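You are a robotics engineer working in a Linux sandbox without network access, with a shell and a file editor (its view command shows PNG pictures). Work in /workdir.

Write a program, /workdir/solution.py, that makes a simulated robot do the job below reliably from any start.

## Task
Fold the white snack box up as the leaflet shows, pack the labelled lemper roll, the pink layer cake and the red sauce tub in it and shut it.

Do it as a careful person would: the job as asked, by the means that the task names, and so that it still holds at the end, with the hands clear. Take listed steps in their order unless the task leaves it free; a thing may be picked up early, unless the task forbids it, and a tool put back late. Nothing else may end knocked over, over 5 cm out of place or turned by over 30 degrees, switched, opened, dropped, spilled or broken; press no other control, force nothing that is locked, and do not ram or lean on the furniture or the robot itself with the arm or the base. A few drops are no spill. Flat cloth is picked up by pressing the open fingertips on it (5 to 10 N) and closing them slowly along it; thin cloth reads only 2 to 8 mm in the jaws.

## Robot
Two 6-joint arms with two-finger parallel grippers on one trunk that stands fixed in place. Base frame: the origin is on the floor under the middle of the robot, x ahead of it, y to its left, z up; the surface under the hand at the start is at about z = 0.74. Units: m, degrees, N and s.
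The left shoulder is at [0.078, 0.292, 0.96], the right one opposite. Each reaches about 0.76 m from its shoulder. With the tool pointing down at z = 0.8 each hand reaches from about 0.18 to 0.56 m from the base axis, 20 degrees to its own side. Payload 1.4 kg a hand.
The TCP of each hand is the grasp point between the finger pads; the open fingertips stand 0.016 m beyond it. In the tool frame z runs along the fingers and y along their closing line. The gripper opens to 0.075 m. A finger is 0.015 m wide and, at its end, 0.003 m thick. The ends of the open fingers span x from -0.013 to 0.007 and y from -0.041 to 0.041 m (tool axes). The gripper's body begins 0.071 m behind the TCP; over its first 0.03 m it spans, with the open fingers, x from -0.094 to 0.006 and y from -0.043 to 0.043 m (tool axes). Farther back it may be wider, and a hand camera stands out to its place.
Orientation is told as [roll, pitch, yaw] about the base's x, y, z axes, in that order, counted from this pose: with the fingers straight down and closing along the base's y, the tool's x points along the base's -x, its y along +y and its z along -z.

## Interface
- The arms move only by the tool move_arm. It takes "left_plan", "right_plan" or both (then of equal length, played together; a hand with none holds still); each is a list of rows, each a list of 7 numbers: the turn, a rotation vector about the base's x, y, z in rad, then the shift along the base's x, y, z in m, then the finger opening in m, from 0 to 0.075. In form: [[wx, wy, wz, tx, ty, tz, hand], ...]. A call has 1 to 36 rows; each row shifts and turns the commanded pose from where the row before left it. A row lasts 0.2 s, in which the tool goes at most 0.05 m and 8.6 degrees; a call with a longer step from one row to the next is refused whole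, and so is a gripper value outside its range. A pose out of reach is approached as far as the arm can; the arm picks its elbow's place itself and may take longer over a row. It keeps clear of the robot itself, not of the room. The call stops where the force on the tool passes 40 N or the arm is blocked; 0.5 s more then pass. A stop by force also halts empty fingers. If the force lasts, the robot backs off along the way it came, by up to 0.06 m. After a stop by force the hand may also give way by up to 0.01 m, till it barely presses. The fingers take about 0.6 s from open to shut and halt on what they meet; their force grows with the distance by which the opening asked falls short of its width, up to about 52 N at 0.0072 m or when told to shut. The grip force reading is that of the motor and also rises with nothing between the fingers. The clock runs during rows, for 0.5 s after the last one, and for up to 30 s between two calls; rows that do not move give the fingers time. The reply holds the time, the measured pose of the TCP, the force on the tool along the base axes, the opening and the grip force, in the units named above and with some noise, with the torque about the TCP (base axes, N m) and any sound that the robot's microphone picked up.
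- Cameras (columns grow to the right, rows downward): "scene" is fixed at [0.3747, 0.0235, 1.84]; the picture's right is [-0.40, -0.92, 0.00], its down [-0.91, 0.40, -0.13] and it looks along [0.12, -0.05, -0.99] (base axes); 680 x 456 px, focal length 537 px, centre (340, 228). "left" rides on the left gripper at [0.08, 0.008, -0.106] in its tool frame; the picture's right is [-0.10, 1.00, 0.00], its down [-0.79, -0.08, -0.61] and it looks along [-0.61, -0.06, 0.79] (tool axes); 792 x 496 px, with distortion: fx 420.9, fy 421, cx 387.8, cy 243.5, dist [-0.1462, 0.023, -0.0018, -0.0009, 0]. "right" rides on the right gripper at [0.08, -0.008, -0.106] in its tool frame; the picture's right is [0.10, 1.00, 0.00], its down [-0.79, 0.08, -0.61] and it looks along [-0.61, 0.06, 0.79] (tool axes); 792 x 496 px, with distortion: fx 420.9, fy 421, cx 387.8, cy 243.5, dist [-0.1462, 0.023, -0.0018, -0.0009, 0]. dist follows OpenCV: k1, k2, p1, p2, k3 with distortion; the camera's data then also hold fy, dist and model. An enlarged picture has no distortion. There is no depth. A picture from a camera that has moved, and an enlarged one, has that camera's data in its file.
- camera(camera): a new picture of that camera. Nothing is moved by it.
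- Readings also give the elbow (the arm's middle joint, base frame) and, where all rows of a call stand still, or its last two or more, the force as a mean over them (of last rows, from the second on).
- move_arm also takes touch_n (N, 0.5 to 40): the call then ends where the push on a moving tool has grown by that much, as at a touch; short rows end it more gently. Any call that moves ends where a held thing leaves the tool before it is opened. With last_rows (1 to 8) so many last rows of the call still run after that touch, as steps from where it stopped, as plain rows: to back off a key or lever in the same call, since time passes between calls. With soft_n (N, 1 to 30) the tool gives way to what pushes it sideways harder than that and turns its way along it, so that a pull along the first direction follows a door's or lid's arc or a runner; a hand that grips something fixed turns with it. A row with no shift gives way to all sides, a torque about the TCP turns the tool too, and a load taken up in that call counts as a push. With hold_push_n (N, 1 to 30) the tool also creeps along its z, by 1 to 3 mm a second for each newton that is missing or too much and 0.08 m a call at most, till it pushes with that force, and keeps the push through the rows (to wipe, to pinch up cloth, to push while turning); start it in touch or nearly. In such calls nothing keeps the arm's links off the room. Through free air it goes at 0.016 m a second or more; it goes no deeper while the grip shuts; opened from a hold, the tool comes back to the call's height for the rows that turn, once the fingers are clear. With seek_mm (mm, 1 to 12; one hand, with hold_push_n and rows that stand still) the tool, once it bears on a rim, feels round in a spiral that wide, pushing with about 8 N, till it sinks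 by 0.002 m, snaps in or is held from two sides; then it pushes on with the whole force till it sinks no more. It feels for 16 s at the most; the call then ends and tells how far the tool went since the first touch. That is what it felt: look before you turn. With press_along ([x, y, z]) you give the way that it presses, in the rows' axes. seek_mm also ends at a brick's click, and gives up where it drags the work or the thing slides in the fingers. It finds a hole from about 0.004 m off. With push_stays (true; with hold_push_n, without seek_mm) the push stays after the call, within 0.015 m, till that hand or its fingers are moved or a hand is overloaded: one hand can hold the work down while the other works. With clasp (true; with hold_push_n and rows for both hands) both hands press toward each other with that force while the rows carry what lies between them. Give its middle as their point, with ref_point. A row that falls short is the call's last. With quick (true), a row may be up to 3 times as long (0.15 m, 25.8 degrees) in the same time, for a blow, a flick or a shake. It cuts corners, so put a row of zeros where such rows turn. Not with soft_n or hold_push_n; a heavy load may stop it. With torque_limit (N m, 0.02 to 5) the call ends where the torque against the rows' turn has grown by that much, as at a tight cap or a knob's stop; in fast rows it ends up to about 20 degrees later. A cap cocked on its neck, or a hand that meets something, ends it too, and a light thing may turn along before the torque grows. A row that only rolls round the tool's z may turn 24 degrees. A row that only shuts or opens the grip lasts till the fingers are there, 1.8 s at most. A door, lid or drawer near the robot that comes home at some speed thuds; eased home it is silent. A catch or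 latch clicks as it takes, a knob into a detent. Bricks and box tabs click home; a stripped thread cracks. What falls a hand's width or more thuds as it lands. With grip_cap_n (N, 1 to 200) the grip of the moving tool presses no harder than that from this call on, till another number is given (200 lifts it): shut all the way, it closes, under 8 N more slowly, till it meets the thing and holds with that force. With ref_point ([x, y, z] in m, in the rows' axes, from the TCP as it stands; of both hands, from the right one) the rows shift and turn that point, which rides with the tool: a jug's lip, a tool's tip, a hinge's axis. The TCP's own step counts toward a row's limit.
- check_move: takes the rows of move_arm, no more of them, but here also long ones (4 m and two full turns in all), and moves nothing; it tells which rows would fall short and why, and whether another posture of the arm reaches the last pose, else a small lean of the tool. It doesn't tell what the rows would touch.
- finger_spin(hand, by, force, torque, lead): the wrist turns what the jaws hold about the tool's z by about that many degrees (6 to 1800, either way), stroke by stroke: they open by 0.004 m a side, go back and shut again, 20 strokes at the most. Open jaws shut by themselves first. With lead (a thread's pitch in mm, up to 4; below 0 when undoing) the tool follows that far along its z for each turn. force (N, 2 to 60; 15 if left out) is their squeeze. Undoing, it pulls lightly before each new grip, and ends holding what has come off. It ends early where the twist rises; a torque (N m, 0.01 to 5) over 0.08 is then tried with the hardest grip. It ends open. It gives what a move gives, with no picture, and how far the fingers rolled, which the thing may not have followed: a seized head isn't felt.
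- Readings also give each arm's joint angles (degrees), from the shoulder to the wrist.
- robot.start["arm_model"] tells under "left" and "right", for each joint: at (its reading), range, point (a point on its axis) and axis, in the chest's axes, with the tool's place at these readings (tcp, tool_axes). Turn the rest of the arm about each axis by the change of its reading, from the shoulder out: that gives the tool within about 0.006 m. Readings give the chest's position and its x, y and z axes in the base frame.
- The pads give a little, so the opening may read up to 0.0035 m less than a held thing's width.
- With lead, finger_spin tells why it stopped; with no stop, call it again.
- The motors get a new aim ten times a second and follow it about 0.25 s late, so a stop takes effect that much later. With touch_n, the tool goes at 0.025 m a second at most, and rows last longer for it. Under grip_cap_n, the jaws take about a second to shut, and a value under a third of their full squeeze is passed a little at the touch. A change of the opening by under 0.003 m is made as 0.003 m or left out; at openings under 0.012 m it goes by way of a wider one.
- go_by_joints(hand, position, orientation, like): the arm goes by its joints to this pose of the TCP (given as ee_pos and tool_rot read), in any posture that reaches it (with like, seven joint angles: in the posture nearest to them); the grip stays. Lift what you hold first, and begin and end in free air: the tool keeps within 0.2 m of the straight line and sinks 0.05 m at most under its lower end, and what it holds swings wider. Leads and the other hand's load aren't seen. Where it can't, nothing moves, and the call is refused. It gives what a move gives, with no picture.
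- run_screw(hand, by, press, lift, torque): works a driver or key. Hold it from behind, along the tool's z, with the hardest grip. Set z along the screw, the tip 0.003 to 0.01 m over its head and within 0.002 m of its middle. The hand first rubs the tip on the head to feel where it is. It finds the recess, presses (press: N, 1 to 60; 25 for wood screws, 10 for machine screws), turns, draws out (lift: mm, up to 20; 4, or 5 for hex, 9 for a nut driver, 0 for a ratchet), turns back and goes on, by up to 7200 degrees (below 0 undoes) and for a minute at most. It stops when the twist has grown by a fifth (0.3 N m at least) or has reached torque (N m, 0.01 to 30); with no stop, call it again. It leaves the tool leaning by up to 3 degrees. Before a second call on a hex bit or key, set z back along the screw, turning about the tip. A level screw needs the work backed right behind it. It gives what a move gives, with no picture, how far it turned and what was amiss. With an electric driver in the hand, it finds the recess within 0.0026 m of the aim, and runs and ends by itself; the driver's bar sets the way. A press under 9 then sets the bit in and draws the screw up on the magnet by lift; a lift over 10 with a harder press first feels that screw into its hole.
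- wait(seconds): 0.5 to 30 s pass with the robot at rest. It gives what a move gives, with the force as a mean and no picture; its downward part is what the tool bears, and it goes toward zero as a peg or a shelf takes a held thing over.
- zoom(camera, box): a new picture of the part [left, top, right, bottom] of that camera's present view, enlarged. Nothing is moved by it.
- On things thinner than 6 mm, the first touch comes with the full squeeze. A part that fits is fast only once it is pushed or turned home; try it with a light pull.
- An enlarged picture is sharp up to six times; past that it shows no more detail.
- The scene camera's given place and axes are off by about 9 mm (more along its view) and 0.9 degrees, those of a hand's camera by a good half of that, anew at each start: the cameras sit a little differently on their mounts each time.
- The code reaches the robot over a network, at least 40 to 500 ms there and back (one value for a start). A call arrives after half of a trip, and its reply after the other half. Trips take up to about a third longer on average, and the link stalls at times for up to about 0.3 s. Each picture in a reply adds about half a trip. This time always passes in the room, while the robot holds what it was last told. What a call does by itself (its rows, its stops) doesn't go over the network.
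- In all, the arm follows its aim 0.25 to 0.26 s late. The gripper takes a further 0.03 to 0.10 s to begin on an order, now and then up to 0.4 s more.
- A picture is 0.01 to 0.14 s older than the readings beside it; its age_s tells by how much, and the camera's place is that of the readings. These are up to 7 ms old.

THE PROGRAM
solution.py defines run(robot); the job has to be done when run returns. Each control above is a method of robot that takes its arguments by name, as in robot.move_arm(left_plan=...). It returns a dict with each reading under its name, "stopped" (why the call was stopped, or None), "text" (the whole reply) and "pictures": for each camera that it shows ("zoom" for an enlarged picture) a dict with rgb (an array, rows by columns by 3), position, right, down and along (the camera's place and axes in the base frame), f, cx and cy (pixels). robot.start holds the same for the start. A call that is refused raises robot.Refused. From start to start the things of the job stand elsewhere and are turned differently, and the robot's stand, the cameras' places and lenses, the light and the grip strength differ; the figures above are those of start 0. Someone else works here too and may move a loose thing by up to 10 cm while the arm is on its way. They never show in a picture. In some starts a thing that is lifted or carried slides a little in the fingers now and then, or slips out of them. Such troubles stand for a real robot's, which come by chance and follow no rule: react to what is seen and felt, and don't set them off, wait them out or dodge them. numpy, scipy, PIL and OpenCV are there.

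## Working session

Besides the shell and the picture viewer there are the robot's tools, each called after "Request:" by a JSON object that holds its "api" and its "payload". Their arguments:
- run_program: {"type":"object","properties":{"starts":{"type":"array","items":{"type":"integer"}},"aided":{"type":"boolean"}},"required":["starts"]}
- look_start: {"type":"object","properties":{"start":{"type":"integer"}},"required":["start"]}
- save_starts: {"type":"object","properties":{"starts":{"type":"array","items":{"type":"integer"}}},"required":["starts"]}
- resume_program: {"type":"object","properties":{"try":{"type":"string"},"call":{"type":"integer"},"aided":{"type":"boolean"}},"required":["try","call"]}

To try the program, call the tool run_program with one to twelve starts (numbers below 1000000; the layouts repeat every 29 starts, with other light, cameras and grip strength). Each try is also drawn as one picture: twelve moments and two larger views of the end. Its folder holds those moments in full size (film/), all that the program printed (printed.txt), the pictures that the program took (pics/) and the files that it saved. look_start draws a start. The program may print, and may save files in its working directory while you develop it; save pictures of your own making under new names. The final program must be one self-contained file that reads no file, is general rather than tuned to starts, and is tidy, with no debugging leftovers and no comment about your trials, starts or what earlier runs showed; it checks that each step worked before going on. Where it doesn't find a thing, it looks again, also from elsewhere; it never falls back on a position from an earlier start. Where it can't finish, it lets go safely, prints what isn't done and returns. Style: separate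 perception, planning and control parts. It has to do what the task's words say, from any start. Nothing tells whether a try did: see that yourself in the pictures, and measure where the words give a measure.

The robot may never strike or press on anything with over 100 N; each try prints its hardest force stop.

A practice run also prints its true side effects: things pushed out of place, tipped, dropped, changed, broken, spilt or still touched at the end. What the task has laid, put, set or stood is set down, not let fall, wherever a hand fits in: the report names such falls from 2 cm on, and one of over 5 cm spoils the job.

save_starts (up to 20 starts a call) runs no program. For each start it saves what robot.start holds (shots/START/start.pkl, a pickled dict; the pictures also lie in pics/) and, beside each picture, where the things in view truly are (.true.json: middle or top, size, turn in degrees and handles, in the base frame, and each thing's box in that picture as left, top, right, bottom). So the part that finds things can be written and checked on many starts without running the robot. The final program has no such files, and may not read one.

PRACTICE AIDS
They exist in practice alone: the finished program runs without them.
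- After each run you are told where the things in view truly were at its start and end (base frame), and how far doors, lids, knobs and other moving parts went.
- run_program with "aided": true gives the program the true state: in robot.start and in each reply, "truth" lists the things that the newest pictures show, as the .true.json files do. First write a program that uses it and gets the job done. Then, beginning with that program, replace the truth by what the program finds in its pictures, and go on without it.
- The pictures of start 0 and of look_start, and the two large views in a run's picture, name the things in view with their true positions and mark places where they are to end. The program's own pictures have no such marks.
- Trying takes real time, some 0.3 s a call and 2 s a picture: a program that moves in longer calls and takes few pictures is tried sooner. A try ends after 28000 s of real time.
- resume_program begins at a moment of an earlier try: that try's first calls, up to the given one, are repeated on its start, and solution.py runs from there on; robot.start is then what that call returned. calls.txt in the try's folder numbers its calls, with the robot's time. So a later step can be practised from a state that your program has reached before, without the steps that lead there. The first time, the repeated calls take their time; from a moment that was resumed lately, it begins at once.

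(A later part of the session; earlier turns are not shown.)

Request:
{"api": "run_program", "payload": {"starts": [236,237,238,239,240,241,242,243,244,245,246,256]}}

```text
start 236: the program ran to its end; ended at 671 s after 361 calls; force stops 1, the hardest at 40 N; side effects: none; picture: runs/130_start236/film.png
truly, at the start (base frame, m): white snack box middle [0.437, -0.146, 0.741], turned -152.0 degrees; labelled lemper roll middle [0.506, 0.13, 0.757], turned 96.0 degrees; white snack box inside top [0.439, -0.149, 0.743], turned -152.0 degrees; pink layer cake middle [0.65, 0.2, 0.751], turned -111.0 degrees; red sauce tub middle [0.35, -0.476, 0.753], turned -108.0 degrees; white snack box right wall top middle [0.29, -0.223, 0.741], turned to 0.0 degrees (shut 90.0, open 0.0); white snack box right inner wall middle [0.259, -0.24, 0.741], turned to 0.0 degrees (shut 90.0, open 0.0); white snack box right outer wall middle [0.321, -0.207, 0.741], turned to 0.0 degrees (shut 90.0, open 0.0); white snack box right back ear middle [0.372, -0.285, 0.741], turned to 0.0 degrees (shut 90.0, open 0.0); white snack box right front ear middle [0.286, -0.121, 0.741], turned to -0.0 degrees (shut 90.0, open 0.0); white snack box right lid wing middle [0.426, -0.363, 0.741], turned to 0.0 degrees (shut 90.0, open 0.0); white snack box back wall middle [0.481, -0.229, 0.741], turned to -0.0 degrees (shut 90.0, open 0.0); white snack box front wall middle [0.394, -0.063, 0.741], turned to 0.0 degrees (shut 90.0, open 0.0); white snack box lid middle [0.524, -0.311, 0.741], turned to -0.0 degrees (shut 90.0, open 0.0); white snack box tuck flap middle [0.566, -0.389, 0.741], turned to -0.0 degrees (shut 90.0, open 0.0); white snack box left back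 ear middle [0.589, -0.171, 0.741], turned to 0.0 degrees (shut 90.0, open 0.0)
truly, at the end (base frame, m): white snack box middle [0.415, 0.015, 0.741], turned -86.0 degrees; white snack box left wall top middle [0.408, 0.11, 0.807], turned to 87.6 degrees (shut 90.0, open 0.0); white snack box left front ear middle [0.373, 0.108, 0.773], turned to 89.5 degrees (shut 90.0, open 0.0); white snack box left outer wall middle [0.407, 0.113, 0.774], turned to 89.6 degrees (shut 90.0, open 0.0); white snack box right front ear middle [0.387, -0.082, 0.773], turned to 89.5 degrees (shut 90.0, open 0.0); white snack box right wall top middle [0.422, -0.08, 0.807], turned to 88.3 degrees (shut 90.0, open 0.0); white snack box left inner wall middle [0.408, 0.106, 0.775], turned to 91.8 degrees (shut 90.0, open 0.0); white snack box left lid wing middle [0.409, 0.102, 0.78], turned to 91.1 degrees (shut 90.0, open 0.0); white snack box right outer wall middle [0.422, -0.083, 0.774], turned to 89.6 degrees (shut 90.0, open 0.0); white snack box right inner wall middle [0.421, -0.076, 0.775], turned to 91.1 degrees (shut 90.0, open 0.0); white snack box right lid wing middle [0.421, -0.071, 0.78], turned to 91.6 degrees (shut 90.0, open 0.0); white snack box front wall middle [0.353, 0.011, 0.774], turned to 89.2 degrees (shut 90.0, open 0.0); white snack box tuck flap middle [0.356, 0.011, 0.773], turned to 88.6 degrees (shut 90.0, open 0.0); white snack box lid middle [0.415, 0.015, 0.804], turned to 91.0 degrees (shut 90.0, open 0.0)
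truly, parts that move: white snack box right wall top turns from 90 (shut) to 0 (open) degrees: 0 at the start, -0.1 to 90.6 on the way, 88.3 at the end; white snack box right inner wall turns from 90 (shut) to 0 (open) degrees: 0 at the start, 0 to 115.4 on the way, 91.1 at the end; white snack box right outer wall turns from 90 (shut) to 0 (open) degrees: 0 at the start, 0 to 90.4 on the way, 89.6 at the end; white snack box right back ear turns from 90 (shut) to 0 (open) degrees: 0 at the start, -0.2 to 116.8 on the way, 89.6 at the end; white snack box right front ear turns from 90 (shut) to 0 (open) degrees: -0 at the start, -0 to 91.3 on the way, 89.5 at the end; white snack box right lid wing turns from 90 (shut) to 0 (open) degrees: 0 at the start, 0 to 172 on the way, 91.6 at the end; white snack box back wall turns from 90 (shut) to 0 (open) degrees: -0 at the start, -0 to 138.9 on the way, 91.2 at the end; white snack box front wall turns from 90 (shut) to 0 (open) degrees: 0 at the start, -4.4 to 117.5 on the way, 89.2 at the end
The box is folded, packed and shut.

start 237: the program ran to its end; ended at 799 s after 365 calls; force stops 1, the hardest at 40 N; side effects: none; picture: runs/130_start237/film.png
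truly, at the start (base frame, m): white snack box middle [0.445, -0.192, 0.741], turned -10.0 degrees; labelled lemper roll middle [0.243, 0.081, 0.757], turned -167.0 degrees; white snack box inside top [0.446, -0.188, 0.743], turned -10.0 degrees; pink layer cake middle [0.246, 0.201, 0.751], turned -155.0 degrees; red sauce tub middle [0.401, -0.572, 0.753], turned 132.0 degrees; white snack box left lid wing middle [0.369, 0.012, 0.741], turned to 0.0 degrees (shut 90.0, open 0.0); white snack box left back ear middle [0.341, -0.079, 0.741], turned to 0.0 degrees (shut 90.0, open 0.0); white snack box left front ear middle [0.308, -0.262, 0.741], turned to -0.0 degrees (shut 90.0, open 0.0); white snack box left inner wall middle [0.246, -0.156, 0.741], turned to 0.0 degrees (shut 90.0, open 0.0); white snack box left wall top middle [0.281, -0.163, 0.741], turned to 0.0 degrees (shut 90.0, open 0.0); white snack box left outer wall middle [0.316, -0.169, 0.741], turned to 0.0 degrees (shut 90.0, open 0.0); white snack box lid middle [0.478, -0.008, 0.741], turned to -0.0 degrees (shut 90.0, open 0.0); white snack box front wall middle [0.429, -0.284, 0.741], turned to 0.0 degrees (shut 90.0, open 0.0); white snack box back wall middle [0.462, -0.099, 0.741], turned to -0.0 degrees (shut 90.0, open 0.0); white snack box tuck flap middle [0.494, 0.079, 0.741], turned to -0.0 degrees (shut 90.0, open 0.0); white snack box right front ear middle [0.549, -0.305, 0.741], turned to -0.0 degrees (shut 90.0, open 0.0)
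truly, at the end (base frame, m): white snack box middle [0.419, 0.002, 0.741], turned -85.0 degrees; white snack box left wall top middle [0.41, 0.096, 0.807], turned to 88.1 degrees (shut 90.0, open 0.0); white snack box right front ear middle [0.394, -0.096, 0.773], turned to 89.5 degrees (shut 90.0, open 0.0); white snack box left front ear middle [0.376, 0.093, 0.773], turned to 89.5 degrees (shut 90.0, open 0.0); white snack box right wall top middle [0.428, -0.093, 0.807], turned to 89.6 degrees (shut 90.0, open 0.0); white snack box left outer wall middle [0.41, 0.1, 0.774], turned to 89.6 degrees (shut 90.0, open 0.0); white snack box right outer wall middle [0.428, -0.097, 0.774], turned to 89.6 degrees (shut 90.0, open 0.0); white snack box left inner wall middle [0.41, 0.093, 0.775], turned to 91.3 degrees (shut 90.0, open 0.0); white snack box left lid wing middle [0.411, 0.087, 0.78], turned to 92.3 degrees (shut 90.0, open 0.0); white snack box right inner wall middle [0.427, -0.089, 0.775], turned to 89.7 degrees (shut 90.0, open 0.0); white snack box right lid wing middle [0.427, -0.084, 0.78], turned to 93.3 degrees (shut 90.0, open 0.0); white snack box front wall middle [0.357, -0.004, 0.774], turned to 89.2 degrees (shut 90.0, open 0.0); white snack box tuck flap middle [0.36, -0.004, 0.773], turned to 88.6 degrees (shut 90.0, open 0.0)
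truly, parts that move: white snack box left lid wing turns from 90 (shut) to 0 (open) degrees: 0 at the start, 0 to 172 on the way, 92.3 at the end; white snack box left back ear turns from 90 (shut) to 0 (open) degrees: 0 at the start, -1.4 to 118.1 on the way, 89.6 at the end; white snack box left front ear turns from 90 (shut) to 0 (open) degrees: -0 at the start, -0 to 91.3 on the way, 89.5 at the end; white snack box left inner wall turns from 90 (shut) to 0 (open) degrees: 0 at the start, 0 to 119.8 on the way, 91.3 at the end; white snack box left wall top turns from 90 (shut) to 0 (open) degrees: 0 at the start, 0 to 90.3 on the way, 88.1 at the end; white snack box left outer wall turns from 90 (shut) to 0 (open) degrees: 0 at the start, 0 to 90.4 on the way, 89.6 at the end; white snack box lid turns from 90 (shut) to 0 (open) degrees: -0 at the start, -5 to 91.1 on the way, 91.1 at the end; white snack box front wall turns from 90 (shut) to 0 (open) degrees: 0 at the start, -4.4 to 117.1 on the way, 89.2 at the end
The box is folded, packed and shut.

start 238: the program ran to its end; ended at 826 s after 360 calls; force stops 0; side effects: none; picture: runs/130_start238/film.png
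truly, at the start (base frame, m): white snack box middle [0.442, -0.213, 0.741], turned 22.0 degrees; labelled lemper roll middle [0.406, 0.289, 0.757], turned -80.0 degrees; white snack box inside top [0.44, -0.209, 0.743], turned 22.0 degrees; pink layer cake middle [0.533, 0.129, 0.751], turned -86.0 degrees; red sauce tub middle [0.543, -0.484, 0.753], turned 79.0 degrees; white snack box left front ear middle [0.363, -0.345, 0.741], turned to -0.0 degrees (shut 90.0, open 0.0); white snack box left inner wall middle [0.255, -0.289, 0.741], turned to -0.0 degrees (shut 90.0, open 0.0); white snack box left wall top middle [0.287, -0.276, 0.741], turned to -0.0 degrees (shut 90.0, open 0.0); white snack box left outer wall middle [0.32, -0.262, 0.741], turned to -0.0 degrees (shut 90.0, open 0.0); white snack box front wall middle [0.477, -0.3, 0.741], turned to 0.0 degrees (shut 90.0, open 0.0); white snack box left back ear middle [0.293, -0.173, 0.741], turned to 0.0 degrees (shut 90.0, open 0.0); white snack box tuck flap middle [0.338, 0.042, 0.741], turned to -0.0 degrees (shut 90.0, open 0.0)
truly, at the end (base frame, m): white snack box middle [0.439, -0.013, 0.741], turned -90.0 degrees; white snack box left wall top middle [0.439, 0.082, 0.807], turned to 88.2 degrees (shut 90.0, open 0.0); white snack box left front ear middle [0.405, 0.082, 0.773], turned to 89.5 degrees (shut 90.0, open 0.0); white snack box left outer wall middle [0.439, 0.085, 0.774], turned to 89.6 degrees (shut 90.0, open 0.0); white snack box left inner wall middle [0.439, 0.078, 0.775], turned to 91.1 degrees (shut 90.0, open 0.0); white snack box right front ear middle [0.405, -0.109, 0.773], turned to 89.5 degrees (shut 90.0, open 0.0); white snack box left lid wing middle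 [0.439, 0.072, 0.78], turned to 92.7 degrees (shut 90.0, open 0.0); white snack box right wall top middle [0.439, -0.109, 0.807], turned to 88.8 degrees (shut 90.0, open 0.0); white snack box right outer wall middle [0.439, -0.112, 0.774], turned to 89.6 degrees (shut 90.0, open 0.0); white snack box right inner wall middle [0.439, -0.105, 0.775], turned to 90.5 degrees (shut 90.0, open 0.0); white snack box right lid wing middle [0.44, -0.1, 0.78], turned to 91.9 degrees (shut 90.0, open 0.0); white snack box front wall middle [0.377, -0.014, 0.774], turned to 89.2 degrees (shut 90.0, open 0.0); white snack box tuck flap middle [0.38, -0.014, 0.773], turned to 88.6 degrees (shut 90.0, open 0.0); white snack box lid middle [0.439, -0.013, 0.804], turned to 91.0 degrees (shut 90.0, open 0.0)
truly, parts that move: white snack box left front ear turns from 90 (shut) to 0 (open) degrees: -0 at the start, -0 to 90.9 on the way, 89.5 at the end; white snack box left inner wall turns from 90 (shut) to 0 (open) degrees: -0 at the start, -0 to 112.4 on the way, 91.1 at the end; white snack box left wall top turns from 90 (shut) to 0 (open) degrees: -0 at the start, -0 to 90.2 on the way, 88.2 at the end; white snack box left outer wall turns from 90 (shut) to 0 (open) degrees: -0 at the start, -0 to 90.3 on the way, 89.6 at the end; white snack box front wall turns from 90 (shut) to 0 (open) degrees: 0 at the start, -3.5 to 116.9 on the way, 89.2 at the end; white snack box left back ear turns from 90 (shut) to 0 (open) degrees: 0 at the start, 0 to 116.8 on the way, 89.6 at the end; white snack box tuck flap turns from 90 (shut) to 0 (open) degrees: -0 at the start, -0 to 133 on the way, 88.6 at the end; white snack box back wall turns from 90 (shut) to 0 (open) degrees: -0 at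 the start, -0 to 138.9 on the way, 91.2 at the end
Trying again: the lemper roll is not where it was.
The box is folded, packed and shut.

start 239: the program ran to its end; ended at 689 s after 349 calls; force stops 1, the hardest at 40 N; side effects: none; picture: runs/130_start239/film.png
truly, at the start (base frame, m): white snack box middle [0.406, -0.023, 0.741], turned -108.0 degrees; labelled lemper roll middle [0.441, 0.279, 0.757], turned 91.0 degrees; white snack box inside top [0.41, -0.024, 0.743], turned -108.0 degrees; pink layer cake middle [0.597, 0.166, 0.751], turned 163.0 degrees; red sauce tub middle [0.382, -0.372, 0.753], turned 173.0 degrees; white snack box right front ear middle [0.281, -0.112, 0.741], turned to -0.0 degrees (shut 90.0, open 0.0); white snack box right outer wall middle [0.367, -0.148, 0.741], turned to 0.0 degrees (shut 90.0, open 0.0); white snack box right wall top middle [0.356, -0.182, 0.741], turned to 0.0 degrees (shut 90.0, open 0.0); white snack box right inner wall middle [0.345, -0.216, 0.741], turned to 0.0 degrees (shut 90.0, open 0.0); white snack box front wall middle [0.317, 0.005, 0.741], turned to 0.0 degrees (shut 90.0, open 0.0); white snack box right back ear middle [0.458, -0.168, 0.741], turned to 0.0 degrees (shut 90.0, open 0.0); white snack box back wall middle [0.496, -0.051, 0.741], turned to -0.0 degrees (shut 90.0, open 0.0); white snack box right lid wing middle [0.551, -0.186, 0.741], turned to 0.0 degrees (shut 90.0, open 0.0); white snack box left front ear middle [0.355, 0.122, 0.741], turned to -0.0 degrees (shut 90.0, open 0.0); white snack box left outer wall middle [0.446, 0.102, 0.741], turned to 0.0 degrees (shut 90.0, open 0.0); white snack box lid middle [0.584, -0.079, 0.741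], turned to -0.0 degrees (shut 90.0, open 0.0)
truly, at the end (base frame, m): white snack box middle [0.435, 0.002, 0.741], turned -89.0 degrees; white snack box left wall top middle [0.434, 0.097, 0.807], turned to 88.6 degrees (shut 90.0, open 0.0); white snack box left front ear middle [0.399, 0.097, 0.773], turned to 89.5 degrees (shut 90.0, open 0.0); white snack box right wall top middle [0.436, -0.093, 0.807], turned to 88.6 degrees (shut 90.0, open 0.0); white snack box right front ear middle [0.401, -0.094, 0.773], turned to 89.5 degrees (shut 90.0, open 0.0); white snack box left outer wall middle [0.434, 0.1, 0.774], turned to 89.6 degrees (shut 90.0, open 0.0); white snack box right outer wall middle [0.436, -0.097, 0.774], turned to 89.6 degrees (shut 90.0, open 0.0); white snack box left inner wall middle [0.434, 0.093, 0.775], turned to 90.8 degrees (shut 90.0, open 0.0); white snack box left lid wing middle [0.434, 0.089, 0.78], turned to 89.7 degrees (shut 90.0, open 0.0); white snack box right inner wall middle [0.436, -0.089, 0.775], turned to 90.8 degrees (shut 90.0, open 0.0); white snack box right lid wing middle [0.436, -0.085, 0.78], turned to 91.0 degrees (shut 90.0, open 0.0); white snack box front wall middle [0.373, 0.001, 0.774], turned to 89.2 degrees (shut 90.0, open 0.0); white snack box tuck flap middle [0.376, 0.001, 0.773], turned to 88.6 degrees (shut 90.0, open 0.0)
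truly, parts that move: white snack box right front ear turns from 90 (shut) to 0 (open) degrees: -0 at the start, -0 to 90.9 on the way, 89.5 at the end; white snack box right outer wall turns from 90 (shut) to 0 (open) degrees: 0 at the start, 0 to 90.4 on the way, 89.6 at the end; white snack box right wall top turns from 90 (shut) to 0 (open) degrees: 0 at the start, 0 to 90.8 on the way, 88.6 at the end; white snack box right inner wall turns from 90 (shut) to 0 (open) degrees: 0 at the start, 0 to 116.7 on the way, 90.8 at the end; white snack box front wall turns from 90 (shut) to 0 (open) degrees: 0 at the start, -4.2 to 117.3 on the way, 89.2 at the end; white snack box right back ear turns from 90 (shut) to 0 (open) degrees: 0 at the start, -0.4 to 116.2 on the way, 89.6 at the end; white snack box back wall turns from 90 (shut) to 0 (open) degrees: -0 at the start, -0 to 138.9 on the way, 91.2 at the end; white snack box right lid wing turns from 90 (shut) to 0 (open) degrees: 0 at the start, 0 to 172 on the way, 91 at the end
The box is folded, packed and shut.

start 240: the program ran to its end; ended at 710 s after 363 calls; force stops 0; side effects: none; picture: runs/130_start240/film.png
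truly, at the start (base frame, m): white snack box middle [0.346, -0.155, 0.741], turned -89.0 degrees; labelled lemper roll middle [0.389, 0.161, 0.757], turned 149.0 degrees; white snack box inside top [0.35, -0.155, 0.743], turned -89.0 degrees; pink layer cake middle [0.448, 0.078, 0.751], turned -124.0 degrees; red sauce tub middle [0.282, -0.449, 0.753], turned -166.0 degrees; white snack box right outer wall middle [0.349, -0.286, 0.741], turned to 0.0 degrees (shut 90.0, open 0.0); white snack box right wall top middle [0.35, -0.322, 0.741], turned to 0.0 degrees (shut 90.0, open 0.0); white snack box right front ear middle [0.256, -0.279, 0.741], turned to -0.0 degrees (shut 90.0, open 0.0); white snack box left inner wall middle [0.342, 0.047, 0.741], turned to 0.0 degrees (shut 90.0, open 0.0); white snack box left wall top middle [0.343, 0.012, 0.741], turned to 0.0 degrees (shut 90.0, open 0.0); white snack box left front ear middle [0.251, -0.035, 0.741], turned to -0.0 degrees (shut 90.0, open 0.0); white snack box right inner wall middle [0.35, -0.357, 0.741], turned to 0.0 degrees (shut 90.0, open 0.0); white snack box left outer wall middle [0.344, -0.024, 0.741], turned to 0.0 degrees (shut 90.0, open 0.0); white snack box right back ear middle [0.441, -0.276, 0.741], turned to 0.0 degrees (shut 90.0, open 0.0); white snack box front wall middle [0.253, -0.157, 0.741], turned to 0.0 degrees (shut 90.0, open 0.0); white snack box back wall middle [0.44, -0.153, 0.741], turned to -0.0 degrees (shut 90.0, open 0.0)
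truly, at the end (base frame, m): white snack box middle [0.431, 0.008, 0.741], turned -87.0 degrees; white snack box left wall top middle [0.426, 0.104, 0.807], turned to 88.1 degrees (shut 90.0, open 0.0); white snack box left outer wall middle [0.426, 0.107, 0.774], turned to 89.6 degrees (shut 90.0, open 0.0); white snack box left inner wall middle [0.426, 0.1, 0.775], turned to 91.2 degrees (shut 90.0, open 0.0); white snack box right front ear middle [0.402, -0.088, 0.773], turned to 89.5 degrees (shut 90.0, open 0.0); white snack box right wall top middle [0.437, -0.087, 0.807], turned to 87.7 degrees (shut 90.0, open 0.0); white snack box left lid wing middle [0.427, 0.095, 0.78], turned to 91.1 degrees (shut 90.0, open 0.0); white snack box right outer wall middle [0.437, -0.09, 0.774], turned to 89.6 degrees (shut 90.0, open 0.0); white snack box right inner wall middle [0.436, -0.083, 0.775], turned to 91.6 degrees (shut 90.0, open 0.0); white snack box right lid wing middle [0.436, -0.078, 0.78], turned to 90.8 degrees (shut 90.0, open 0.0); white snack box front wall middle [0.369, 0.005, 0.774], turned to 89.2 degrees (shut 90.0, open 0.0); white snack box tuck flap middle [0.372, 0.005, 0.773], turned to 88.6 degrees (shut 90.0, open 0.0); white snack box lid middle [0.431, 0.008, 0.804], turned to 91.1 degrees (shut 90.0, open 0.0)
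truly, parts that move: white snack box right outer wall turns from 90 (shut) to 0 (open) degrees: 0 at the start, -1.9 to 90.2 on the way, 89.6 at the end; white snack box right wall top turns from 90 (shut) to 0 (open) degrees: 0 at the start, 0 to 91.6 on the way, 87.7 at the end; white snack box right front ear turns from 90 (shut) to 0 (open) degrees: -0 at the start, -0.1 to 92.8 on the way, 89.5 at the end; white snack box left inner wall turns from 90 (shut) to 0 (open) degrees: 0 at the start, 0 to 117.1 on the way, 91.2 at the end; white snack box left wall top turns from 90 (shut) to 0 (open) degrees: 0 at the start, 0 to 90.5 on the way, 88.1 at the end; white snack box left front ear turns from 90 (shut) to 0 (open) degrees: -0 at the start, -0 to 91.4 on the way, 89.5 at the end; white snack box right inner wall turns from 90 (shut) to 0 (open) degrees: 0 at the start, 0 to 109.7 on the way, 91.6 at the end; white snack box left outer wall turns from 90 (shut) to 0 (open) degrees: 0 at the start, 0 to 90.4 on the way, 89.6 at the end
The box is folded, packed and shut.

start 241: the program ran to its end; ended at 711 s after 342 calls; force stops 0; side effects: none; picture: runs/130_start241/film.png
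truly, at the start (base frame, m): white snack box middle [0.399, -0.205, 0.741], turned -91.0 degrees; labelled lemper roll middle [0.585, 0.11, 0.757], turned 100.0 degrees; white snack box inside top [0.403, -0.205, 0.743], turned -91.0 degrees; pink layer cake middle [0.334, 0.12, 0.751], turned -63.0 degrees; red sauce tub middle [0.531, -0.427, 0.753], turned -48.0 degrees; white snack box right front ear middle [0.305, -0.326, 0.741], turned to -0.0 degrees (shut 90.0, open 0.0); white snack box right outer wall middle [0.397, -0.336, 0.741], turned to 0.0 degrees (shut 90.0, open 0.0); white snack box left front ear middle [0.309, -0.081, 0.741], turned to -0.0 degrees (shut 90.0, open 0.0); white snack box front wall middle [0.306, -0.204, 0.741], turned to 0.0 degrees (shut 90.0, open 0.0); white snack box right wall top middle [0.397, -0.372, 0.741], turned to 0.0 degrees (shut 90.0, open 0.0); white snack box left inner wall middle [0.402, -0.003, 0.741], turned to 0.0 degrees (shut 90.0, open 0.0); white snack box left wall top middle [0.402, -0.038, 0.741], turned to 0.0 degrees (shut 90.0, open 0.0); white snack box right inner wall middle [0.396, -0.407, 0.741], turned to 0.0 degrees (shut 90.0, open 0.0); white snack box left outer wall middle [0.401, -0.074, 0.741], turned to 0.0 degrees (shut 90.0, open 0.0); white snack box right back ear middle [0.49, -0.329, 0.741], turned to 0.0 degrees (shut 90.0, open 0.0); white snack box back wall middle [0.493, -0.207, 0.741], turned to -0.0 degrees (shut 90.0, open 0.0)
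truly, at the end (base frame, m): white snack box middle [0.428, -0.004, 0.741], turned -89.0 degrees; white snack box left wall top middle [0.426, 0.091, 0.807], turned to 89.1 degrees (shut 90.0, open 0.0); white snack box left front ear middle [0.392, 0.09, 0.773], turned to 89.6 degrees (shut 90.0, open 0.0); white snack box left outer wall middle [0.426, 0.094, 0.774], turned to 89.6 degrees (shut 90.0, open 0.0); white snack box right front ear middle [0.394, -0.1, 0.773], turned to 89.5 degrees (shut 90.0, open 0.0); white snack box right wall top middle [0.429, -0.099, 0.806], turned to 91.8 degrees (shut 90.0, open 0.0); white snack box left inner wall middle [0.426, 0.087, 0.775], turned to 90.3 degrees (shut 90.0, open 0.0); white snack box left lid wing middle [0.427, 0.082, 0.78], turned to 90.8 degrees (shut 90.0, open 0.0); white snack box right outer wall middle [0.429, -0.103, 0.774], turned to 89.6 degrees (shut 90.0, open 0.0); white snack box right inner wall middle [0.429, -0.096, 0.774], turned to 87.6 degrees (shut 90.0, open 0.0); white snack box right lid wing middle [0.429, -0.091, 0.78], turned to 90.7 degrees (shut 90.0, open 0.0); white snack box front wall middle [0.366, -0.005, 0.774], turned to 89.2 degrees (shut 90.0, open 0.0); white snack box tuck flap middle [0.369, -0.005, 0.773], turned to 88.6 degrees (shut 90.0, open 0.0)
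truly, parts that move: white snack box right front ear turns from 90 (shut) to 0 (open) degrees: -0 at the start, -0 to 91.2 on the way, 89.5 at the end; white snack box right outer wall turns from 90 (shut) to 0 (open) degrees: 0 at the start, -2 to 90 on the way, 89.6 at the end; white snack box left front ear turns from 90 (shut) to 0 (open) degrees: -0 at the start, -0 to 93.9 on the way, 89.6 at the end; white snack box front wall turns from 90 (shut) to 0 (open) degrees: 0 at the start, -4.2 to 117.6 on the way, 89.2 at the end; white snack box right wall top turns from 90 (shut) to 0 (open) degrees: 0 at the start, 0 to 94.3 on the way, 91.8 at the end; white snack box left inner wall turns from 90 (shut) to 0 (open) degrees: 0 at the start, -0.1 to 111 on the way, 90.3 at the end; white snack box left wall top turns from 90 (shut) to 0 (open) degrees: 0 at the start, 0 to 91.1 on the way, 89.1 at the end; white snack box right inner wall turns from 90 (shut) to 0 (open) degrees: 0 at the start, 0 to 109.4 on the way, 87.6 at the end
The box is folded, packed and shut.

start 242: the program ran to its end; ended at 728 s after 361 calls; force stops 0; side effects: none; picture: runs/130_start242/film.png
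truly, at the start (base frame, m): white snack box middle [0.456, 0.023, 0.741], turned 123.0 degrees; labelled lemper roll middle [0.246, 0.284, 0.757], turned 25.0 degrees; white snack box inside top [0.453, 0.021, 0.743], turned 123.0 degrees; pink layer cake middle [0.537, 0.332, 0.751], turned 115.0 degrees; red sauce tub middle [0.28, -0.288, 0.753], turned 53.0 degrees; white snack box lid middle [0.299, -0.077, 0.741], turned to -0.0 degrees (shut 90.0, open 0.0); white snack box back wall middle [0.377, -0.027, 0.741], turned to -0.0 degrees (shut 90.0, open 0.0); white snack box left lid wing middle [0.359, -0.171, 0.741], turned to 0.0 degrees (shut 90.0, open 0.0); white snack box tuck flap middle [0.225, -0.125, 0.741], turned to -0.0 degrees (shut 90.0, open 0.0); white snack box left back ear middle [0.444, -0.13, 0.741], turned to 0.0 degrees (shut 90.0, open 0.0); white snack box right lid wing middle [0.239, 0.016, 0.741], turned to 0.0 degrees (shut 90.0, open 0.0); white snack box right inner wall middle [0.347, 0.194, 0.741], turned to 0.0 degrees (shut 90.0, open 0.0); white snack box right back ear middle [0.312, 0.077, 0.741], turned to 0.0 degrees (shut 90.0, open 0.0); white snack box right wall top middle [0.366, 0.164, 0.741], turned to 0.0 degrees (shut 90.0, open 0.0); white snack box right outer wall middle [0.386, 0.134, 0.741], turned to 0.0 degrees (shut 90.0, open 0.0); white snack box left outer wall middle [0.527, -0.087, 0.741], turned to 0.0 degrees (shut 90.0, open 0.0)
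truly, at the end (base frame, m): white snack box middle [0.422, 0.011, 0.741], turned -85.0 degrees; white snack box right front ear middle [0.396, -0.087, 0.773], turned to 89.5 degrees (shut 90.0, open 0.0); white snack box right wall top middle [0.43, -0.084, 0.807], turned to 87.3 degrees (shut 90.0, open 0.0); white snack box left wall top middle [0.413, 0.106, 0.807], turned to 87.2 degrees (shut 90.0, open 0.0); white snack box left front ear middle [0.379, 0.103, 0.773], turned to 89.5 degrees (shut 90.0, open 0.0); white snack box right outer wall middle [0.431, -0.087, 0.774], turned to 89.6 degrees (shut 90.0, open 0.0); white snack box left outer wall middle [0.413, 0.109, 0.774], turned to 89.6 degrees (shut 90.0, open 0.0); white snack box right inner wall middle [0.43, -0.08, 0.775], turned to 92.0 degrees (shut 90.0, open 0.0); white snack box left inner wall middle [0.414, 0.102, 0.775], turned to 92.1 degrees (shut 90.0, open 0.0); white snack box right lid wing middle [0.43, -0.075, 0.78], turned to 91.5 degrees (shut 90.0, open 0.0); white snack box left lid wing middle [0.414, 0.098, 0.78], turned to 90.8 degrees (shut 90.0, open 0.0); white snack box front wall middle [0.36, 0.006, 0.774], turned to 89.2 degrees (shut 90.0, open 0.0); white snack box tuck flap middle [0.363, 0.006, 0.773], turned to 88.6 degrees (shut 90.0, open 0.0)
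truly, parts that move: white snack box lid turns from 90 (shut) to 0 (open) degrees: -0 at the start, -4.4 to 91.1 on the way, 91 at the end; white snack box back wall turns from 90 (shut) to 0 (open) degrees: -0 at the start, -0 to 139.1 on the way, 91.2 at the end; white snack box left lid wing turns from 90 (shut) to 0 (open) degrees: 0 at the start, 0 to 172 on the way, 90.8 at the end; white snack box tuck flap turns from 90 (shut) to 0 (open) degrees: -0 at the start, -0 to 134.9 on the way, 88.6 at the end; white snack box left back ear turns from 90 (shut) to 0 (open) degrees: 0 at the start, -3.1 to 106.5 on the way, 89.6 at the end; white snack box right lid wing turns from 90 (shut) to 0 (open) degrees: 0 at the start, 0 to 172 on the way, 91.5 at the end; white snack box right inner wall turns from 90 (shut) to 0 (open) degrees: 0 at the start, 0 to 119.6 on the way, 92 at the end; white snack box right back ear turns from 90 (shut) to 0 (open) degrees: 0 at the start, 0 to 117.3 on the way, 89.5 at the end
The box is folded, packed and shut.

start 243: the program ran to its end; ended at 752 s after 381 calls; force stops 1, the hardest at 40 N; side effects: none; picture: runs/130_start243/film.png
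truly, at the start (base frame, m): white snack box middle [0.472, -0.197, 0.741], turned -94.0 degrees; labelled lemper roll middle [0.706, 0.162, 0.757], turned 50.0 degrees; white snack box inside top [0.476, -0.197, 0.743], turned -94.0 degrees; pink layer cake middle [0.44, 0.25, 0.751], turned 176.0 degrees; red sauce tub middle [0.369, -0.499, 0.753], turned -14.0 degrees; white snack box front wall middle [0.379, -0.19, 0.741], turned to 0.0 degrees (shut 90.0, open 0.0); white snack box right front ear middle [0.371, -0.312, 0.741], turned to -0.0 degrees (shut 90.0, open 0.0); white snack box right outer wall middle [0.462, -0.327, 0.741], turned to 0.0 degrees (shut 90.0, open 0.0); white snack box right wall top middle [0.46, -0.363, 0.741], turned to 0.0 degrees (shut 90.0, open 0.0); white snack box left front ear middle [0.389, -0.068, 0.741], turned to -0.0 degrees (shut 90.0, open 0.0); white snack box right inner wall middle [0.457, -0.398, 0.741], turned to 0.0 degrees (shut 90.0, open 0.0); white snack box left inner wall middle [0.487, 0.005, 0.741], turned to 0.0 degrees (shut 90.0, open 0.0); white snack box left wall top middle [0.485, -0.03, 0.741], turned to 0.0 degrees (shut 90.0, open 0.0); white snack box back wall middle [0.566, -0.204, 0.741], turned to -0.0 degrees (shut 90.0, open 0.0); white snack box right back ear middle [0.555, -0.326, 0.741], turned to 0.0 degrees (shut 90.0, open 0.0); white snack box left outer wall middle [0.482, -0.066, 0.741], turned to 0.0 degrees (shut 90.0, open 0.0)
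truly, at the end (base frame, m): white snack box middle [0.442, 0.011, 0.741], turned -86.0 degrees; white snack box left wall top middle [0.437, 0.106, 0.807], turned to 86.5 degrees (shut 90.0, open 0.0); white snack box left front ear middle [0.402, 0.104, 0.773], turned to 89.5 degrees (shut 90.0, open 0.0); white snack box right front ear middle [0.414, -0.086, 0.773], turned to 89.5 degrees (shut 90.0, open 0.0); white snack box right wall top middle [0.448, -0.084, 0.807], turned to 88.0 degrees (shut 90.0, open 0.0); white snack box left outer wall middle [0.436, 0.11, 0.774], turned to 89.6 degrees (shut 90.0, open 0.0); white snack box left inner wall middle [0.437, 0.102, 0.775], turned to 92.9 degrees (shut 90.0, open 0.0); white snack box left lid wing middle [0.438, 0.098, 0.78], turned to 90.6 degrees (shut 90.0, open 0.0); white snack box right outer wall middle [0.449, -0.087, 0.774], turned to 89.6 degrees (shut 90.0, open 0.0); white snack box right inner wall middle [0.448, -0.08, 0.775], turned to 91.3 degrees (shut 90.0, open 0.0); white snack box right lid wing middle [0.448, -0.075, 0.78], turned to 92.4 degrees (shut 90.0, open 0.0); white snack box front wall middle [0.381, 0.007, 0.774], turned to 89.2 degrees (shut 90.0, open 0.0); white snack box tuck flap middle [0.384, 0.008, 0.773], turned to 88.6 degrees (shut 90.0, open 0.0)
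truly, parts that move: white snack box front wall turns from 90 (shut) to 0 (open) degrees: 0 at the start, -4.4 to 117 on the way, 89.2 at the end; white snack box right front ear turns from 90 (shut) to 0 (open) degrees: -0 at the start, -0 to 91.5 on the way, 89.5 at the end; white snack box right outer wall turns from 90 (shut) to 0 (open) degrees: 0 at the start, 0 to 90.3 on the way, 89.6 at the end; white snack box right wall top turns from 90 (shut) to 0 (open) degrees: 0 at the start, -0.1 to 90.2 on the way, 88 at the end; white snack box left front ear turns from 90 (shut) to 0 (open) degrees: -0 at the start, -0 to 91.2 on the way, 89.5 at the end; white snack box right inner wall turns from 90 (shut) to 0 (open) degrees: 0 at the start, 0 to 118 on the way, 91.3 at the end; white snack box left inner wall turns from 90 (shut) to 0 (open) degrees: 0 at the start, 0 to 110.2 on the way, 92.9 at the end; white snack box left wall top turns from 90 (shut) to 0 (open) degrees: 0 at the start, -0.1 to 89.7 on the way, 86.5 at the end
The box is folded, packed and shut.

start 244: the program ran to its end; ended at 704 s after 359 calls; force stops 0; side effects: none; picture: runs/130_start244/film.png
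truly, at the start (base frame, m): white snack box middle [0.41, -0.198, 0.741], turned -49.0 degrees; labelled lemper roll middle [0.492, 0.176, 0.757], turned -26.0 degrees; white snack box inside top [0.413, -0.196, 0.743], turned -49.0 degrees; pink layer cake middle [0.258, 0.075, 0.751], turned 73.0 degrees; red sauce tub middle [0.314, -0.521, 0.753], turned 105.0 degrees; white snack box left inner wall middle [0.277, -0.046, 0.741], turned to 0.0 degrees (shut 90.0, open 0.0); white snack box front wall middle [0.339, -0.26, 0.741], turned to 0.0 degrees (shut 90.0, open 0.0); white snack box left wall top middle [0.3, -0.072, 0.741], turned to 0.0 degrees (shut 90.0, open 0.0); white snack box left outer wall middle [0.324, -0.1, 0.741], turned to 0.0 degrees (shut 90.0, open 0.0); white snack box right front ear middle [0.42, -0.352, 0.741], turned to -0.0 degrees (shut 90.0, open 0.0); white snack box left back ear middle [0.399, -0.045, 0.741], turned to 0.0 degrees (shut 90.0, open 0.0); white snack box left front ear middle [0.26, -0.167, 0.741], turned to -0.0 degrees (shut 90.0, open 0.0); white snack box left lid wing middle [0.478, 0.009, 0.741], turned to 0.0 degrees (shut 90.0, open 0.0); white snack box right outer wall middle [0.496, -0.297, 0.741], turned to 0.0 degrees (shut 90.0, open 0.0); white snack box right wall top middle [0.52, -0.324, 0.741], turned to 0.0 degrees (shut 90.0, open 0.0); white snack box back wall middle [0.481, -0.136, 0.741], turned to -0.0 degrees (shut 90.0, open 0.0)
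truly, at the end (base frame, m): white snack box middle [0.43, -0.001, 0.741], turned -89.0 degrees; white snack box left wall top middle [0.428, 0.094, 0.807], turned to 88.6 degrees (shut 90.0, open 0.0); white snack box left front ear middle [0.394, 0.093, 0.773], turned to 89.5 degrees (shut 90.0, open 0.0); white snack box left outer wall middle [0.428, 0.098, 0.774], turned to 89.6 degrees (shut 90.0, open 0.0); white snack box right wall top middle [0.432, -0.096, 0.807], turned to 87.2 degrees (shut 90.0, open 0.0); white snack box right front ear middle [0.398, -0.097, 0.773], turned to 89.5 degrees (shut 90.0, open 0.0); white snack box left inner wall middle [0.428, 0.09, 0.775], turned to 90.8 degrees (shut 90.0, open 0.0); white snack box left lid wing middle [0.429, 0.085, 0.78], turned to 91.6 degrees (shut 90.0, open 0.0); white snack box right outer wall middle [0.432, -0.099, 0.774], turned to 89.6 degrees (shut 90.0, open 0.0); white snack box right inner wall middle [0.432, -0.092, 0.775], turned to 92.2 degrees (shut 90.0, open 0.0); white snack box right lid wing middle [0.433, -0.088, 0.78], turned to 89.1 degrees (shut 90.0, open 0.0); white snack box front wall middle [0.368, -0.002, 0.774], turned to 89.2 degrees (shut 90.0, open 0.0); white snack box tuck flap middle [0.372, -0.002, 0.773], turned to 88.6 degrees (shut 90.0, open 0.0); white snack box lid middle [0.431, -0.001, 0.804], turned to 91.0 degrees (shut 90.0, open 0.0)
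truly, parts that move: white snack box left inner wall turns from 90 (shut) to 0 (open) degrees: 0 at the start, 0 to 114.1 on the way, 90.8 at the end; white snack box front wall turns from 90 (shut) to 0 (open) degrees: 0 at the start, -4 to 117.3 on the way, 89.2 at the end; white snack box left wall top turns from 90 (shut) to 0 (open) degrees: 0 at the start, 0 to 90.6 on the way, 88.6 at the end; white snack box left outer wall turns from 90 (shut) to 0 (open) degrees: 0 at the start, -1.8 to 90.4 on the way, 89.6 at the end; white snack box right front ear turns from 90 (shut) to 0 (open) degrees: -0 at the start, -0.2 to 90.8 on the way, 89.5 at the end; white snack box left back ear turns from 90 (shut) to 0 (open) degrees: 0 at the start, -0.8 to 117.9 on the way, 89.6 at the end; white snack box left front ear turns from 90 (shut) to 0 (open) degrees: -0 at the start, -0 to 90.6 on the way, 89.5 at the end; white snack box left lid wing turns from 90 (shut) to 0 (open) degrees: 0 at the start, 0 to 172 on the way, 91.6 at the end
Trying again: the layer cake is not where it was.
The box is folded, packed and shut.

start 245: the program ran to its end; ended at 777 s after 460 calls; force stops 1, the hardest at 40 N; side effects: none; picture: runs/130_start245/film.png
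truly, at the start (base frame, m): white snack box middle [0.355, -0.19, 0.741], turned -180.0 degrees; labelled lemper roll middle [0.569, 0.079, 0.757], turned -8.0 degrees; white snack box inside top [0.355, -0.194, 0.743], turned -180.0 degrees; pink layer cake middle [0.422, 0.215, 0.751], turned -25.0 degrees; red sauce tub middle [0.399, -0.62, 0.753], turned -3.0 degrees; white snack box back wall middle [0.355, -0.284, 0.741], turned to -0.0 degrees (shut 90.0, open 0.0); white snack box lid middle [0.355, -0.376, 0.741], turned to -0.0 degrees (shut 90.0, open 0.0); white snack box right back ear middle [0.232, -0.283, 0.741], turned to 0.0 degrees (shut 90.0, open 0.0); white snack box right lid wing middle [0.244, -0.377, 0.741], turned to 0.0 degrees (shut 90.0, open 0.0); white snack box right outer wall middle [0.224, -0.19, 0.741], turned to -0.0 degrees (shut 90.0, open 0.0); white snack box tuck flap middle [0.355, -0.465, 0.741], turned to -0.0 degrees (shut 90.0, open 0.0); white snack box left back ear middle [0.477, -0.283, 0.741], turned to 0.0 degrees (shut 90.0, open 0.0); white snack box left lid wing middle [0.466, -0.377, 0.741], turned to 0.0 degrees (shut 90.0, open 0.0); white snack box right wall top middle [0.188, -0.19, 0.741], turned to -0.0 degrees (shut 90.0, open 0.0); white snack box right inner wall middle [0.153, -0.19, 0.741], turned to -0.0 degrees (shut 90.0, open 0.0); white snack box left outer wall middle [0.486, -0.19, 0.741], turned to 0.0 degrees (shut 90.0, open 0.0)
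truly, at the end (base frame, m): white snack box middle [0.465, 0.037, 0.741], turned -73.0 degrees; red sauce tub middle [0.478, -0.013, 0.756], turned 38.0 degrees; white snack box left wall top middle [0.437, 0.128, 0.807], turned to 90.3 degrees (shut 90.0, open 0.0); white snack box left front ear middle [0.405, 0.119, 0.772], turned to 89.6 degrees (shut 90.0, open 0.0); white snack box left outer wall middle [0.436, 0.132, 0.774], turned to 89.6 degrees (shut 90.0, open 0.0); white snack box left lid wing middle [0.439, 0.121, 0.786], turned to 89.5 degrees (shut 90.0, open 0.0); white snack box right wall top middle [0.493, -0.054, 0.807], turned to 89.1 degrees (shut 90.0, open 0.0); white snack box right outer wall middle [0.494, -0.057, 0.774], turned to 89.6 degrees (shut 90.0, open 0.0); white snack box right lid wing middle [0.49, -0.046, 0.786], turned to 90.8 degrees (shut 90.0, open 0.0); white snack box right inner wall middle [0.492, -0.05, 0.775], turned to 90.3 degrees (shut 90.0, open 0.0); white snack box lid middle [0.467, 0.038, 0.81], turned to 86.8 degrees (shut 90.0, open 0.0); white snack box tuck flap middle [0.41, 0.02, 0.784], turned to 92.7 degrees (shut 90.0, open 0.0); white snack box front wall middle [0.407, 0.02, 0.774], turned to 90.5 degrees (shut 90.0, open 0.0)
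truly, parts that move: white snack box back wall turns from 90 (shut) to 0 (open) degrees: -0 at the start, -0 to 139 on the way, 90 at the end; white snack box lid turns from 90 (shut) to 0 (open) degrees: -0 at the start, -4.3 to 91.3 on the way, 86.8 at the end; white snack box right back ear turns from 90 (shut) to 0 (open) degrees: 0 at the start, -0.4 to 116.3 on the way, 90 at the end; white snack box right lid wing turns from 90 (shut) to 0 (open) degrees: 0 at the start, 0 to 172 on the way, 90.8 at the end; white snack box right outer wall turns from 90 (shut) to 0 (open) degrees: -0 at the start, -0 to 90.5 on the way, 89.6 at the end; white snack box tuck flap turns from 90 (shut) to 0 (open) degrees: -0 at the start, -0 to 134.6 on the way, 92.7 at the end; white snack box left back ear turns from 90 (shut) to 0 (open) degrees: 0 at the start, -3.1 to 108.1 on the way, 89.5 at the end; white snack box left lid wing turns from 90 (shut) to 0 (open) degrees: 0 at the start, 0 to 172 on the way, 89.5 at the end
Trying again: the finger missed the edge of a side wall.
Trying again: stopped in row 9 (left hand): the force on the tool passed its limit at 40 N (the readings are from after the stop); the commanded pose is now the measured one.
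Trying again: the box is not to be seen.
Trying again: the right hand does not have the card.
Trying again: the box is not where it was.
Gave up: the box is not where it was. Not done: shut the lid.

start 246: the program ran to its end; ended at 728 s after 372 calls; force stops 1, the hardest at 40 N; side effects: none; picture: runs/130_start246/film.png
truly, at the start (base frame, m): white snack box middle [0.368, 0.118, 0.741], turned -148.0 degrees; labelled lemper roll middle [0.306, 0.317, 0.757], turned -152.0 degrees; white snack box inside top [0.37, 0.115, 0.743], turned -148.0 degrees; pink layer cake middle [0.443, 0.348, 0.751], turned -47.0 degrees; red sauce tub middle [0.418, -0.27, 0.753], turned -20.0 degrees; white snack box right back ear middle [0.315, -0.026, 0.741], turned to 0.0 degrees (shut 90.0, open 0.0); white snack box right wall top middle [0.227, 0.029, 0.741], turned to -0.0 degrees (shut 90.0, open 0.0); white snack box right outer wall middle [0.258, 0.048, 0.741], turned to -0.0 degrees (shut 90.0, open 0.0); white snack box right inner wall middle [0.198, 0.01, 0.741], turned to -0.0 degrees (shut 90.0, open 0.0); white snack box right lid wing middle [0.375, -0.1, 0.741], turned to 0.0 degrees (shut 90.0, open 0.0); white snack box back wall middle [0.419, 0.039, 0.741], turned to -0.0 degrees (shut 90.0, open 0.0); white snack box right front ear middle [0.215, 0.131, 0.741], turned to -0.0 degrees (shut 90.0, open 0.0); white snack box lid middle [0.468, -0.039, 0.741], turned to -0.0 degrees (shut 90.0, open 0.0); white snack box front wall middle [0.318, 0.197, 0.741], turned to 0.0 degrees (shut 90.0, open 0.0); white snack box left front ear middle [0.422, 0.262, 0.741], turned to -0.0 degrees (shut 90.0, open 0.0);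 white snack box tuck flap middle [0.516, -0.114, 0.741], turned to -0.0 degrees (shut 90.0, open 0.0)
truly, at the end (base frame, m): white snack box middle [0.427, 0.007, 0.741], turned -86.0 degrees; white snack box left wall top middle [0.421, 0.102, 0.807], turned to 88.0 degrees (shut 90.0, open 0.0); white snack box right wall top middle [0.433, -0.088, 0.807], turned to 87.9 degrees (shut 90.0, open 0.0); white snack box right front ear middle [0.398, -0.09, 0.773], turned to 89.5 degrees (shut 90.0, open 0.0); white snack box left front ear middle [0.386, 0.1, 0.773], turned to 89.5 degrees (shut 90.0, open 0.0); white snack box left outer wall middle [0.42, 0.106, 0.774], turned to 89.6 degrees (shut 90.0, open 0.0); white snack box right outer wall middle [0.433, -0.091, 0.774], turned to 89.6 degrees (shut 90.0, open 0.0); white snack box left inner wall middle [0.421, 0.099, 0.775], turned to 91.4 degrees (shut 90.0, open 0.0); white snack box right inner wall middle [0.432, -0.084, 0.775], turned to 91.5 degrees (shut 90.0, open 0.0); white snack box left lid wing middle [0.422, 0.093, 0.78], turned to 93.2 degrees (shut 90.0, open 0.0); white snack box right lid wing middle [0.433, -0.078, 0.78], turned to 93.0 degrees (shut 90.0, open 0.0); white snack box front wall middle [0.365, 0.003, 0.774], turned to 89.2 degrees (shut 90.0, open 0.0); white snack box tuck flap middle [0.368, 0.004, 0.773], turned to 88.6 degrees (shut 90.0, open 0.0)
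truly, parts that move: white snack box right back ear turns from 90 (shut) to 0 (open) degrees: 0 at the start, 0 to 121.9 on the way, 89.5 at the end; white snack box right wall top turns from 90 (shut) to 0 (open) degrees: -0 at the start, -0 to 90 on the way, 87.9 at the end; white snack box right outer wall turns from 90 (shut) to 0 (open) degrees: -0 at the start, -0 to 90.3 on the way, 89.6 at the end; white snack box right inner wall turns from 90 (shut) to 0 (open) degrees: -0 at the start, -0 to 117.4 on the way, 91.5 at the end; white snack box right lid wing turns from 90 (shut) to 0 (open) degrees: 0 at the start, 0 to 172 on the way, 93 at the end; white snack box back wall turns from 90 (shut) to 0 (open) degrees: -0 at the start, -0 to 139 on the way, 91.1 at the end; white snack box right front ear turns from 90 (shut) to 0 (open) degrees: -0 at the start, -0 to 91.4 on the way, 89.5 at the end; white snack box lid turns from 90 (shut) to 0 (open) degrees: -0 at the start, -5.2 to 91.1 on the way, 91.1 at the end
Trying again: the layer cake is not in the fingers.
The box is folded, packed and shut.

start 256: the program ran to its end; ended at 835 s after 415 calls; force stops 0; side effects: sb cake broken; picture: runs/130_start256/film.png
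truly, at the start (base frame, m): white snack box middle [0.46, -0.228, 0.741], turned -72.0 degrees; labelled lemper roll middle [0.509, 0.155, 0.757], turned 0.0 degrees; white snack box inside top [0.464, -0.226, 0.743], turned -72.0 degrees; pink layer cake middle [0.685, 0.034, 0.751], turned -47.0 degrees; red sauce tub middle [0.491, -0.54, 0.753], turned 104.0 degrees; white snack box front wall middle [0.371, -0.257, 0.741], turned to 0.0 degrees (shut 90.0, open 0.0); white snack box left front ear middle [0.334, -0.14, 0.741], turned to -0.0 degrees (shut 90.0, open 0.0); white snack box right front ear middle [0.41, -0.373, 0.741], turned to -0.0 degrees (shut 90.0, open 0.0); white snack box left outer wall middle [0.42, -0.103, 0.741], turned to 0.0 degrees (shut 90.0, open 0.0); white snack box left wall top middle [0.409, -0.069, 0.741], turned to 0.0 degrees (shut 90.0, open 0.0); white snack box right outer wall middle [0.501, -0.352, 0.741], turned to 0.0 degrees (shut 90.0, open 0.0); white snack box left inner wall middle [0.398, -0.035, 0.741], turned to 0.0 degrees (shut 90.0, open 0.0); white snack box right wall top middle [0.512, -0.386, 0.741], turned to 0.0 degrees (shut 90.0, open 0.0); white snack box back wall middle [0.55, -0.199, 0.741], turned to -0.0 degrees (shut 90.0, open 0.0); white snack box left back ear middle [0.511, -0.083, 0.741], turned to 0.0 degrees (shut 90.0, open 0.0); white snack box right inner wall middle [0.523, -0.42, 0.741], turned to 0.0 degrees (shut 90.0, open 0.0)
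truly, at the end (base frame, m): white snack box middle [0.421, 0.025, 0.741], turned -85.0 degrees; white snack box left wall top middle [0.413, 0.12, 0.807], turned to 88.1 degrees (shut 90.0, open 0.0); white snack box right wall top middle [0.429, -0.07, 0.807], turned to 88.2 degrees (shut 90.0, open 0.0); white snack box left outer wall middle [0.412, 0.123, 0.774], turned to 89.6 degrees (shut 90.0, open 0.0); white snack box left inner wall middle [0.413, 0.116, 0.775], turned to 91.3 degrees (shut 90.0, open 0.0); white snack box left lid wing middle [0.414, 0.111, 0.78], turned to 91.5 degrees (shut 90.0, open 0.0); white snack box right outer wall middle [0.429, -0.073, 0.774], turned to 89.6 degrees (shut 90.0, open 0.0); white snack box right inner wall middle [0.428, -0.066, 0.775], turned to 91.1 degrees (shut 90.0, open 0.0); white snack box right lid wing middle [0.428, -0.061, 0.78], turned to 92.6 degrees (shut 90.0, open 0.0); white snack box front wall middle [0.359, 0.02, 0.774], turned to 89.2 degrees (shut 90.0, open 0.0); white snack box tuck flap middle [0.362, 0.02, 0.773], turned to 88.6 degrees (shut 90.0, open 0.0); white snack box lid middle [0.421, 0.025, 0.804], turned to 91.1 degrees (shut 90.0, open 0.0)
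truly, parts that move: white snack box front wall turns from 90 (shut) to 0 (open) degrees: 0 at the start, -2.6 to 116.9 on the way, 89.2 at the end; white snack box left front ear turns from 90 (shut) to 0 (open) degrees: -0 at the start, -0 to 91.1 on the way, 89.5 at the end; white snack box right front ear turns from 90 (shut) to 0 (open) degrees: -0 at the start, -0 to 91.4 on the way, 89.5 at the end; white snack box left outer wall turns from 90 (shut) to 0 (open) degrees: 0 at the start, 0 to 90.3 on the way, 89.6 at the end; white snack box left wall top turns from 90 (shut) to 0 (open) degrees: 0 at the start, -0.1 to 90.3 on the way, 88.1 at the end; white snack box right outer wall turns from 90 (shut) to 0 (open) degrees: 0 at the start, -2.4 to 90 on the way, 89.6 at the end; white snack box left inner wall turns from 90 (shut) to 0 (open) degrees: 0 at the start, 0 to 111.6 on the way, 91.3 at the end; white snack box right wall top turns from 90 (shut) to 0 (open) degrees: 0 at the start, 0 to 90.5 on the way, 88.2 at the end
Trying again: the layer cake is not in the fingers.
Trying again: stopped in row 9 (right hand): the held thing left the tool; the commanded pose is now the measured one.
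The box is folded, packed and shut.
```

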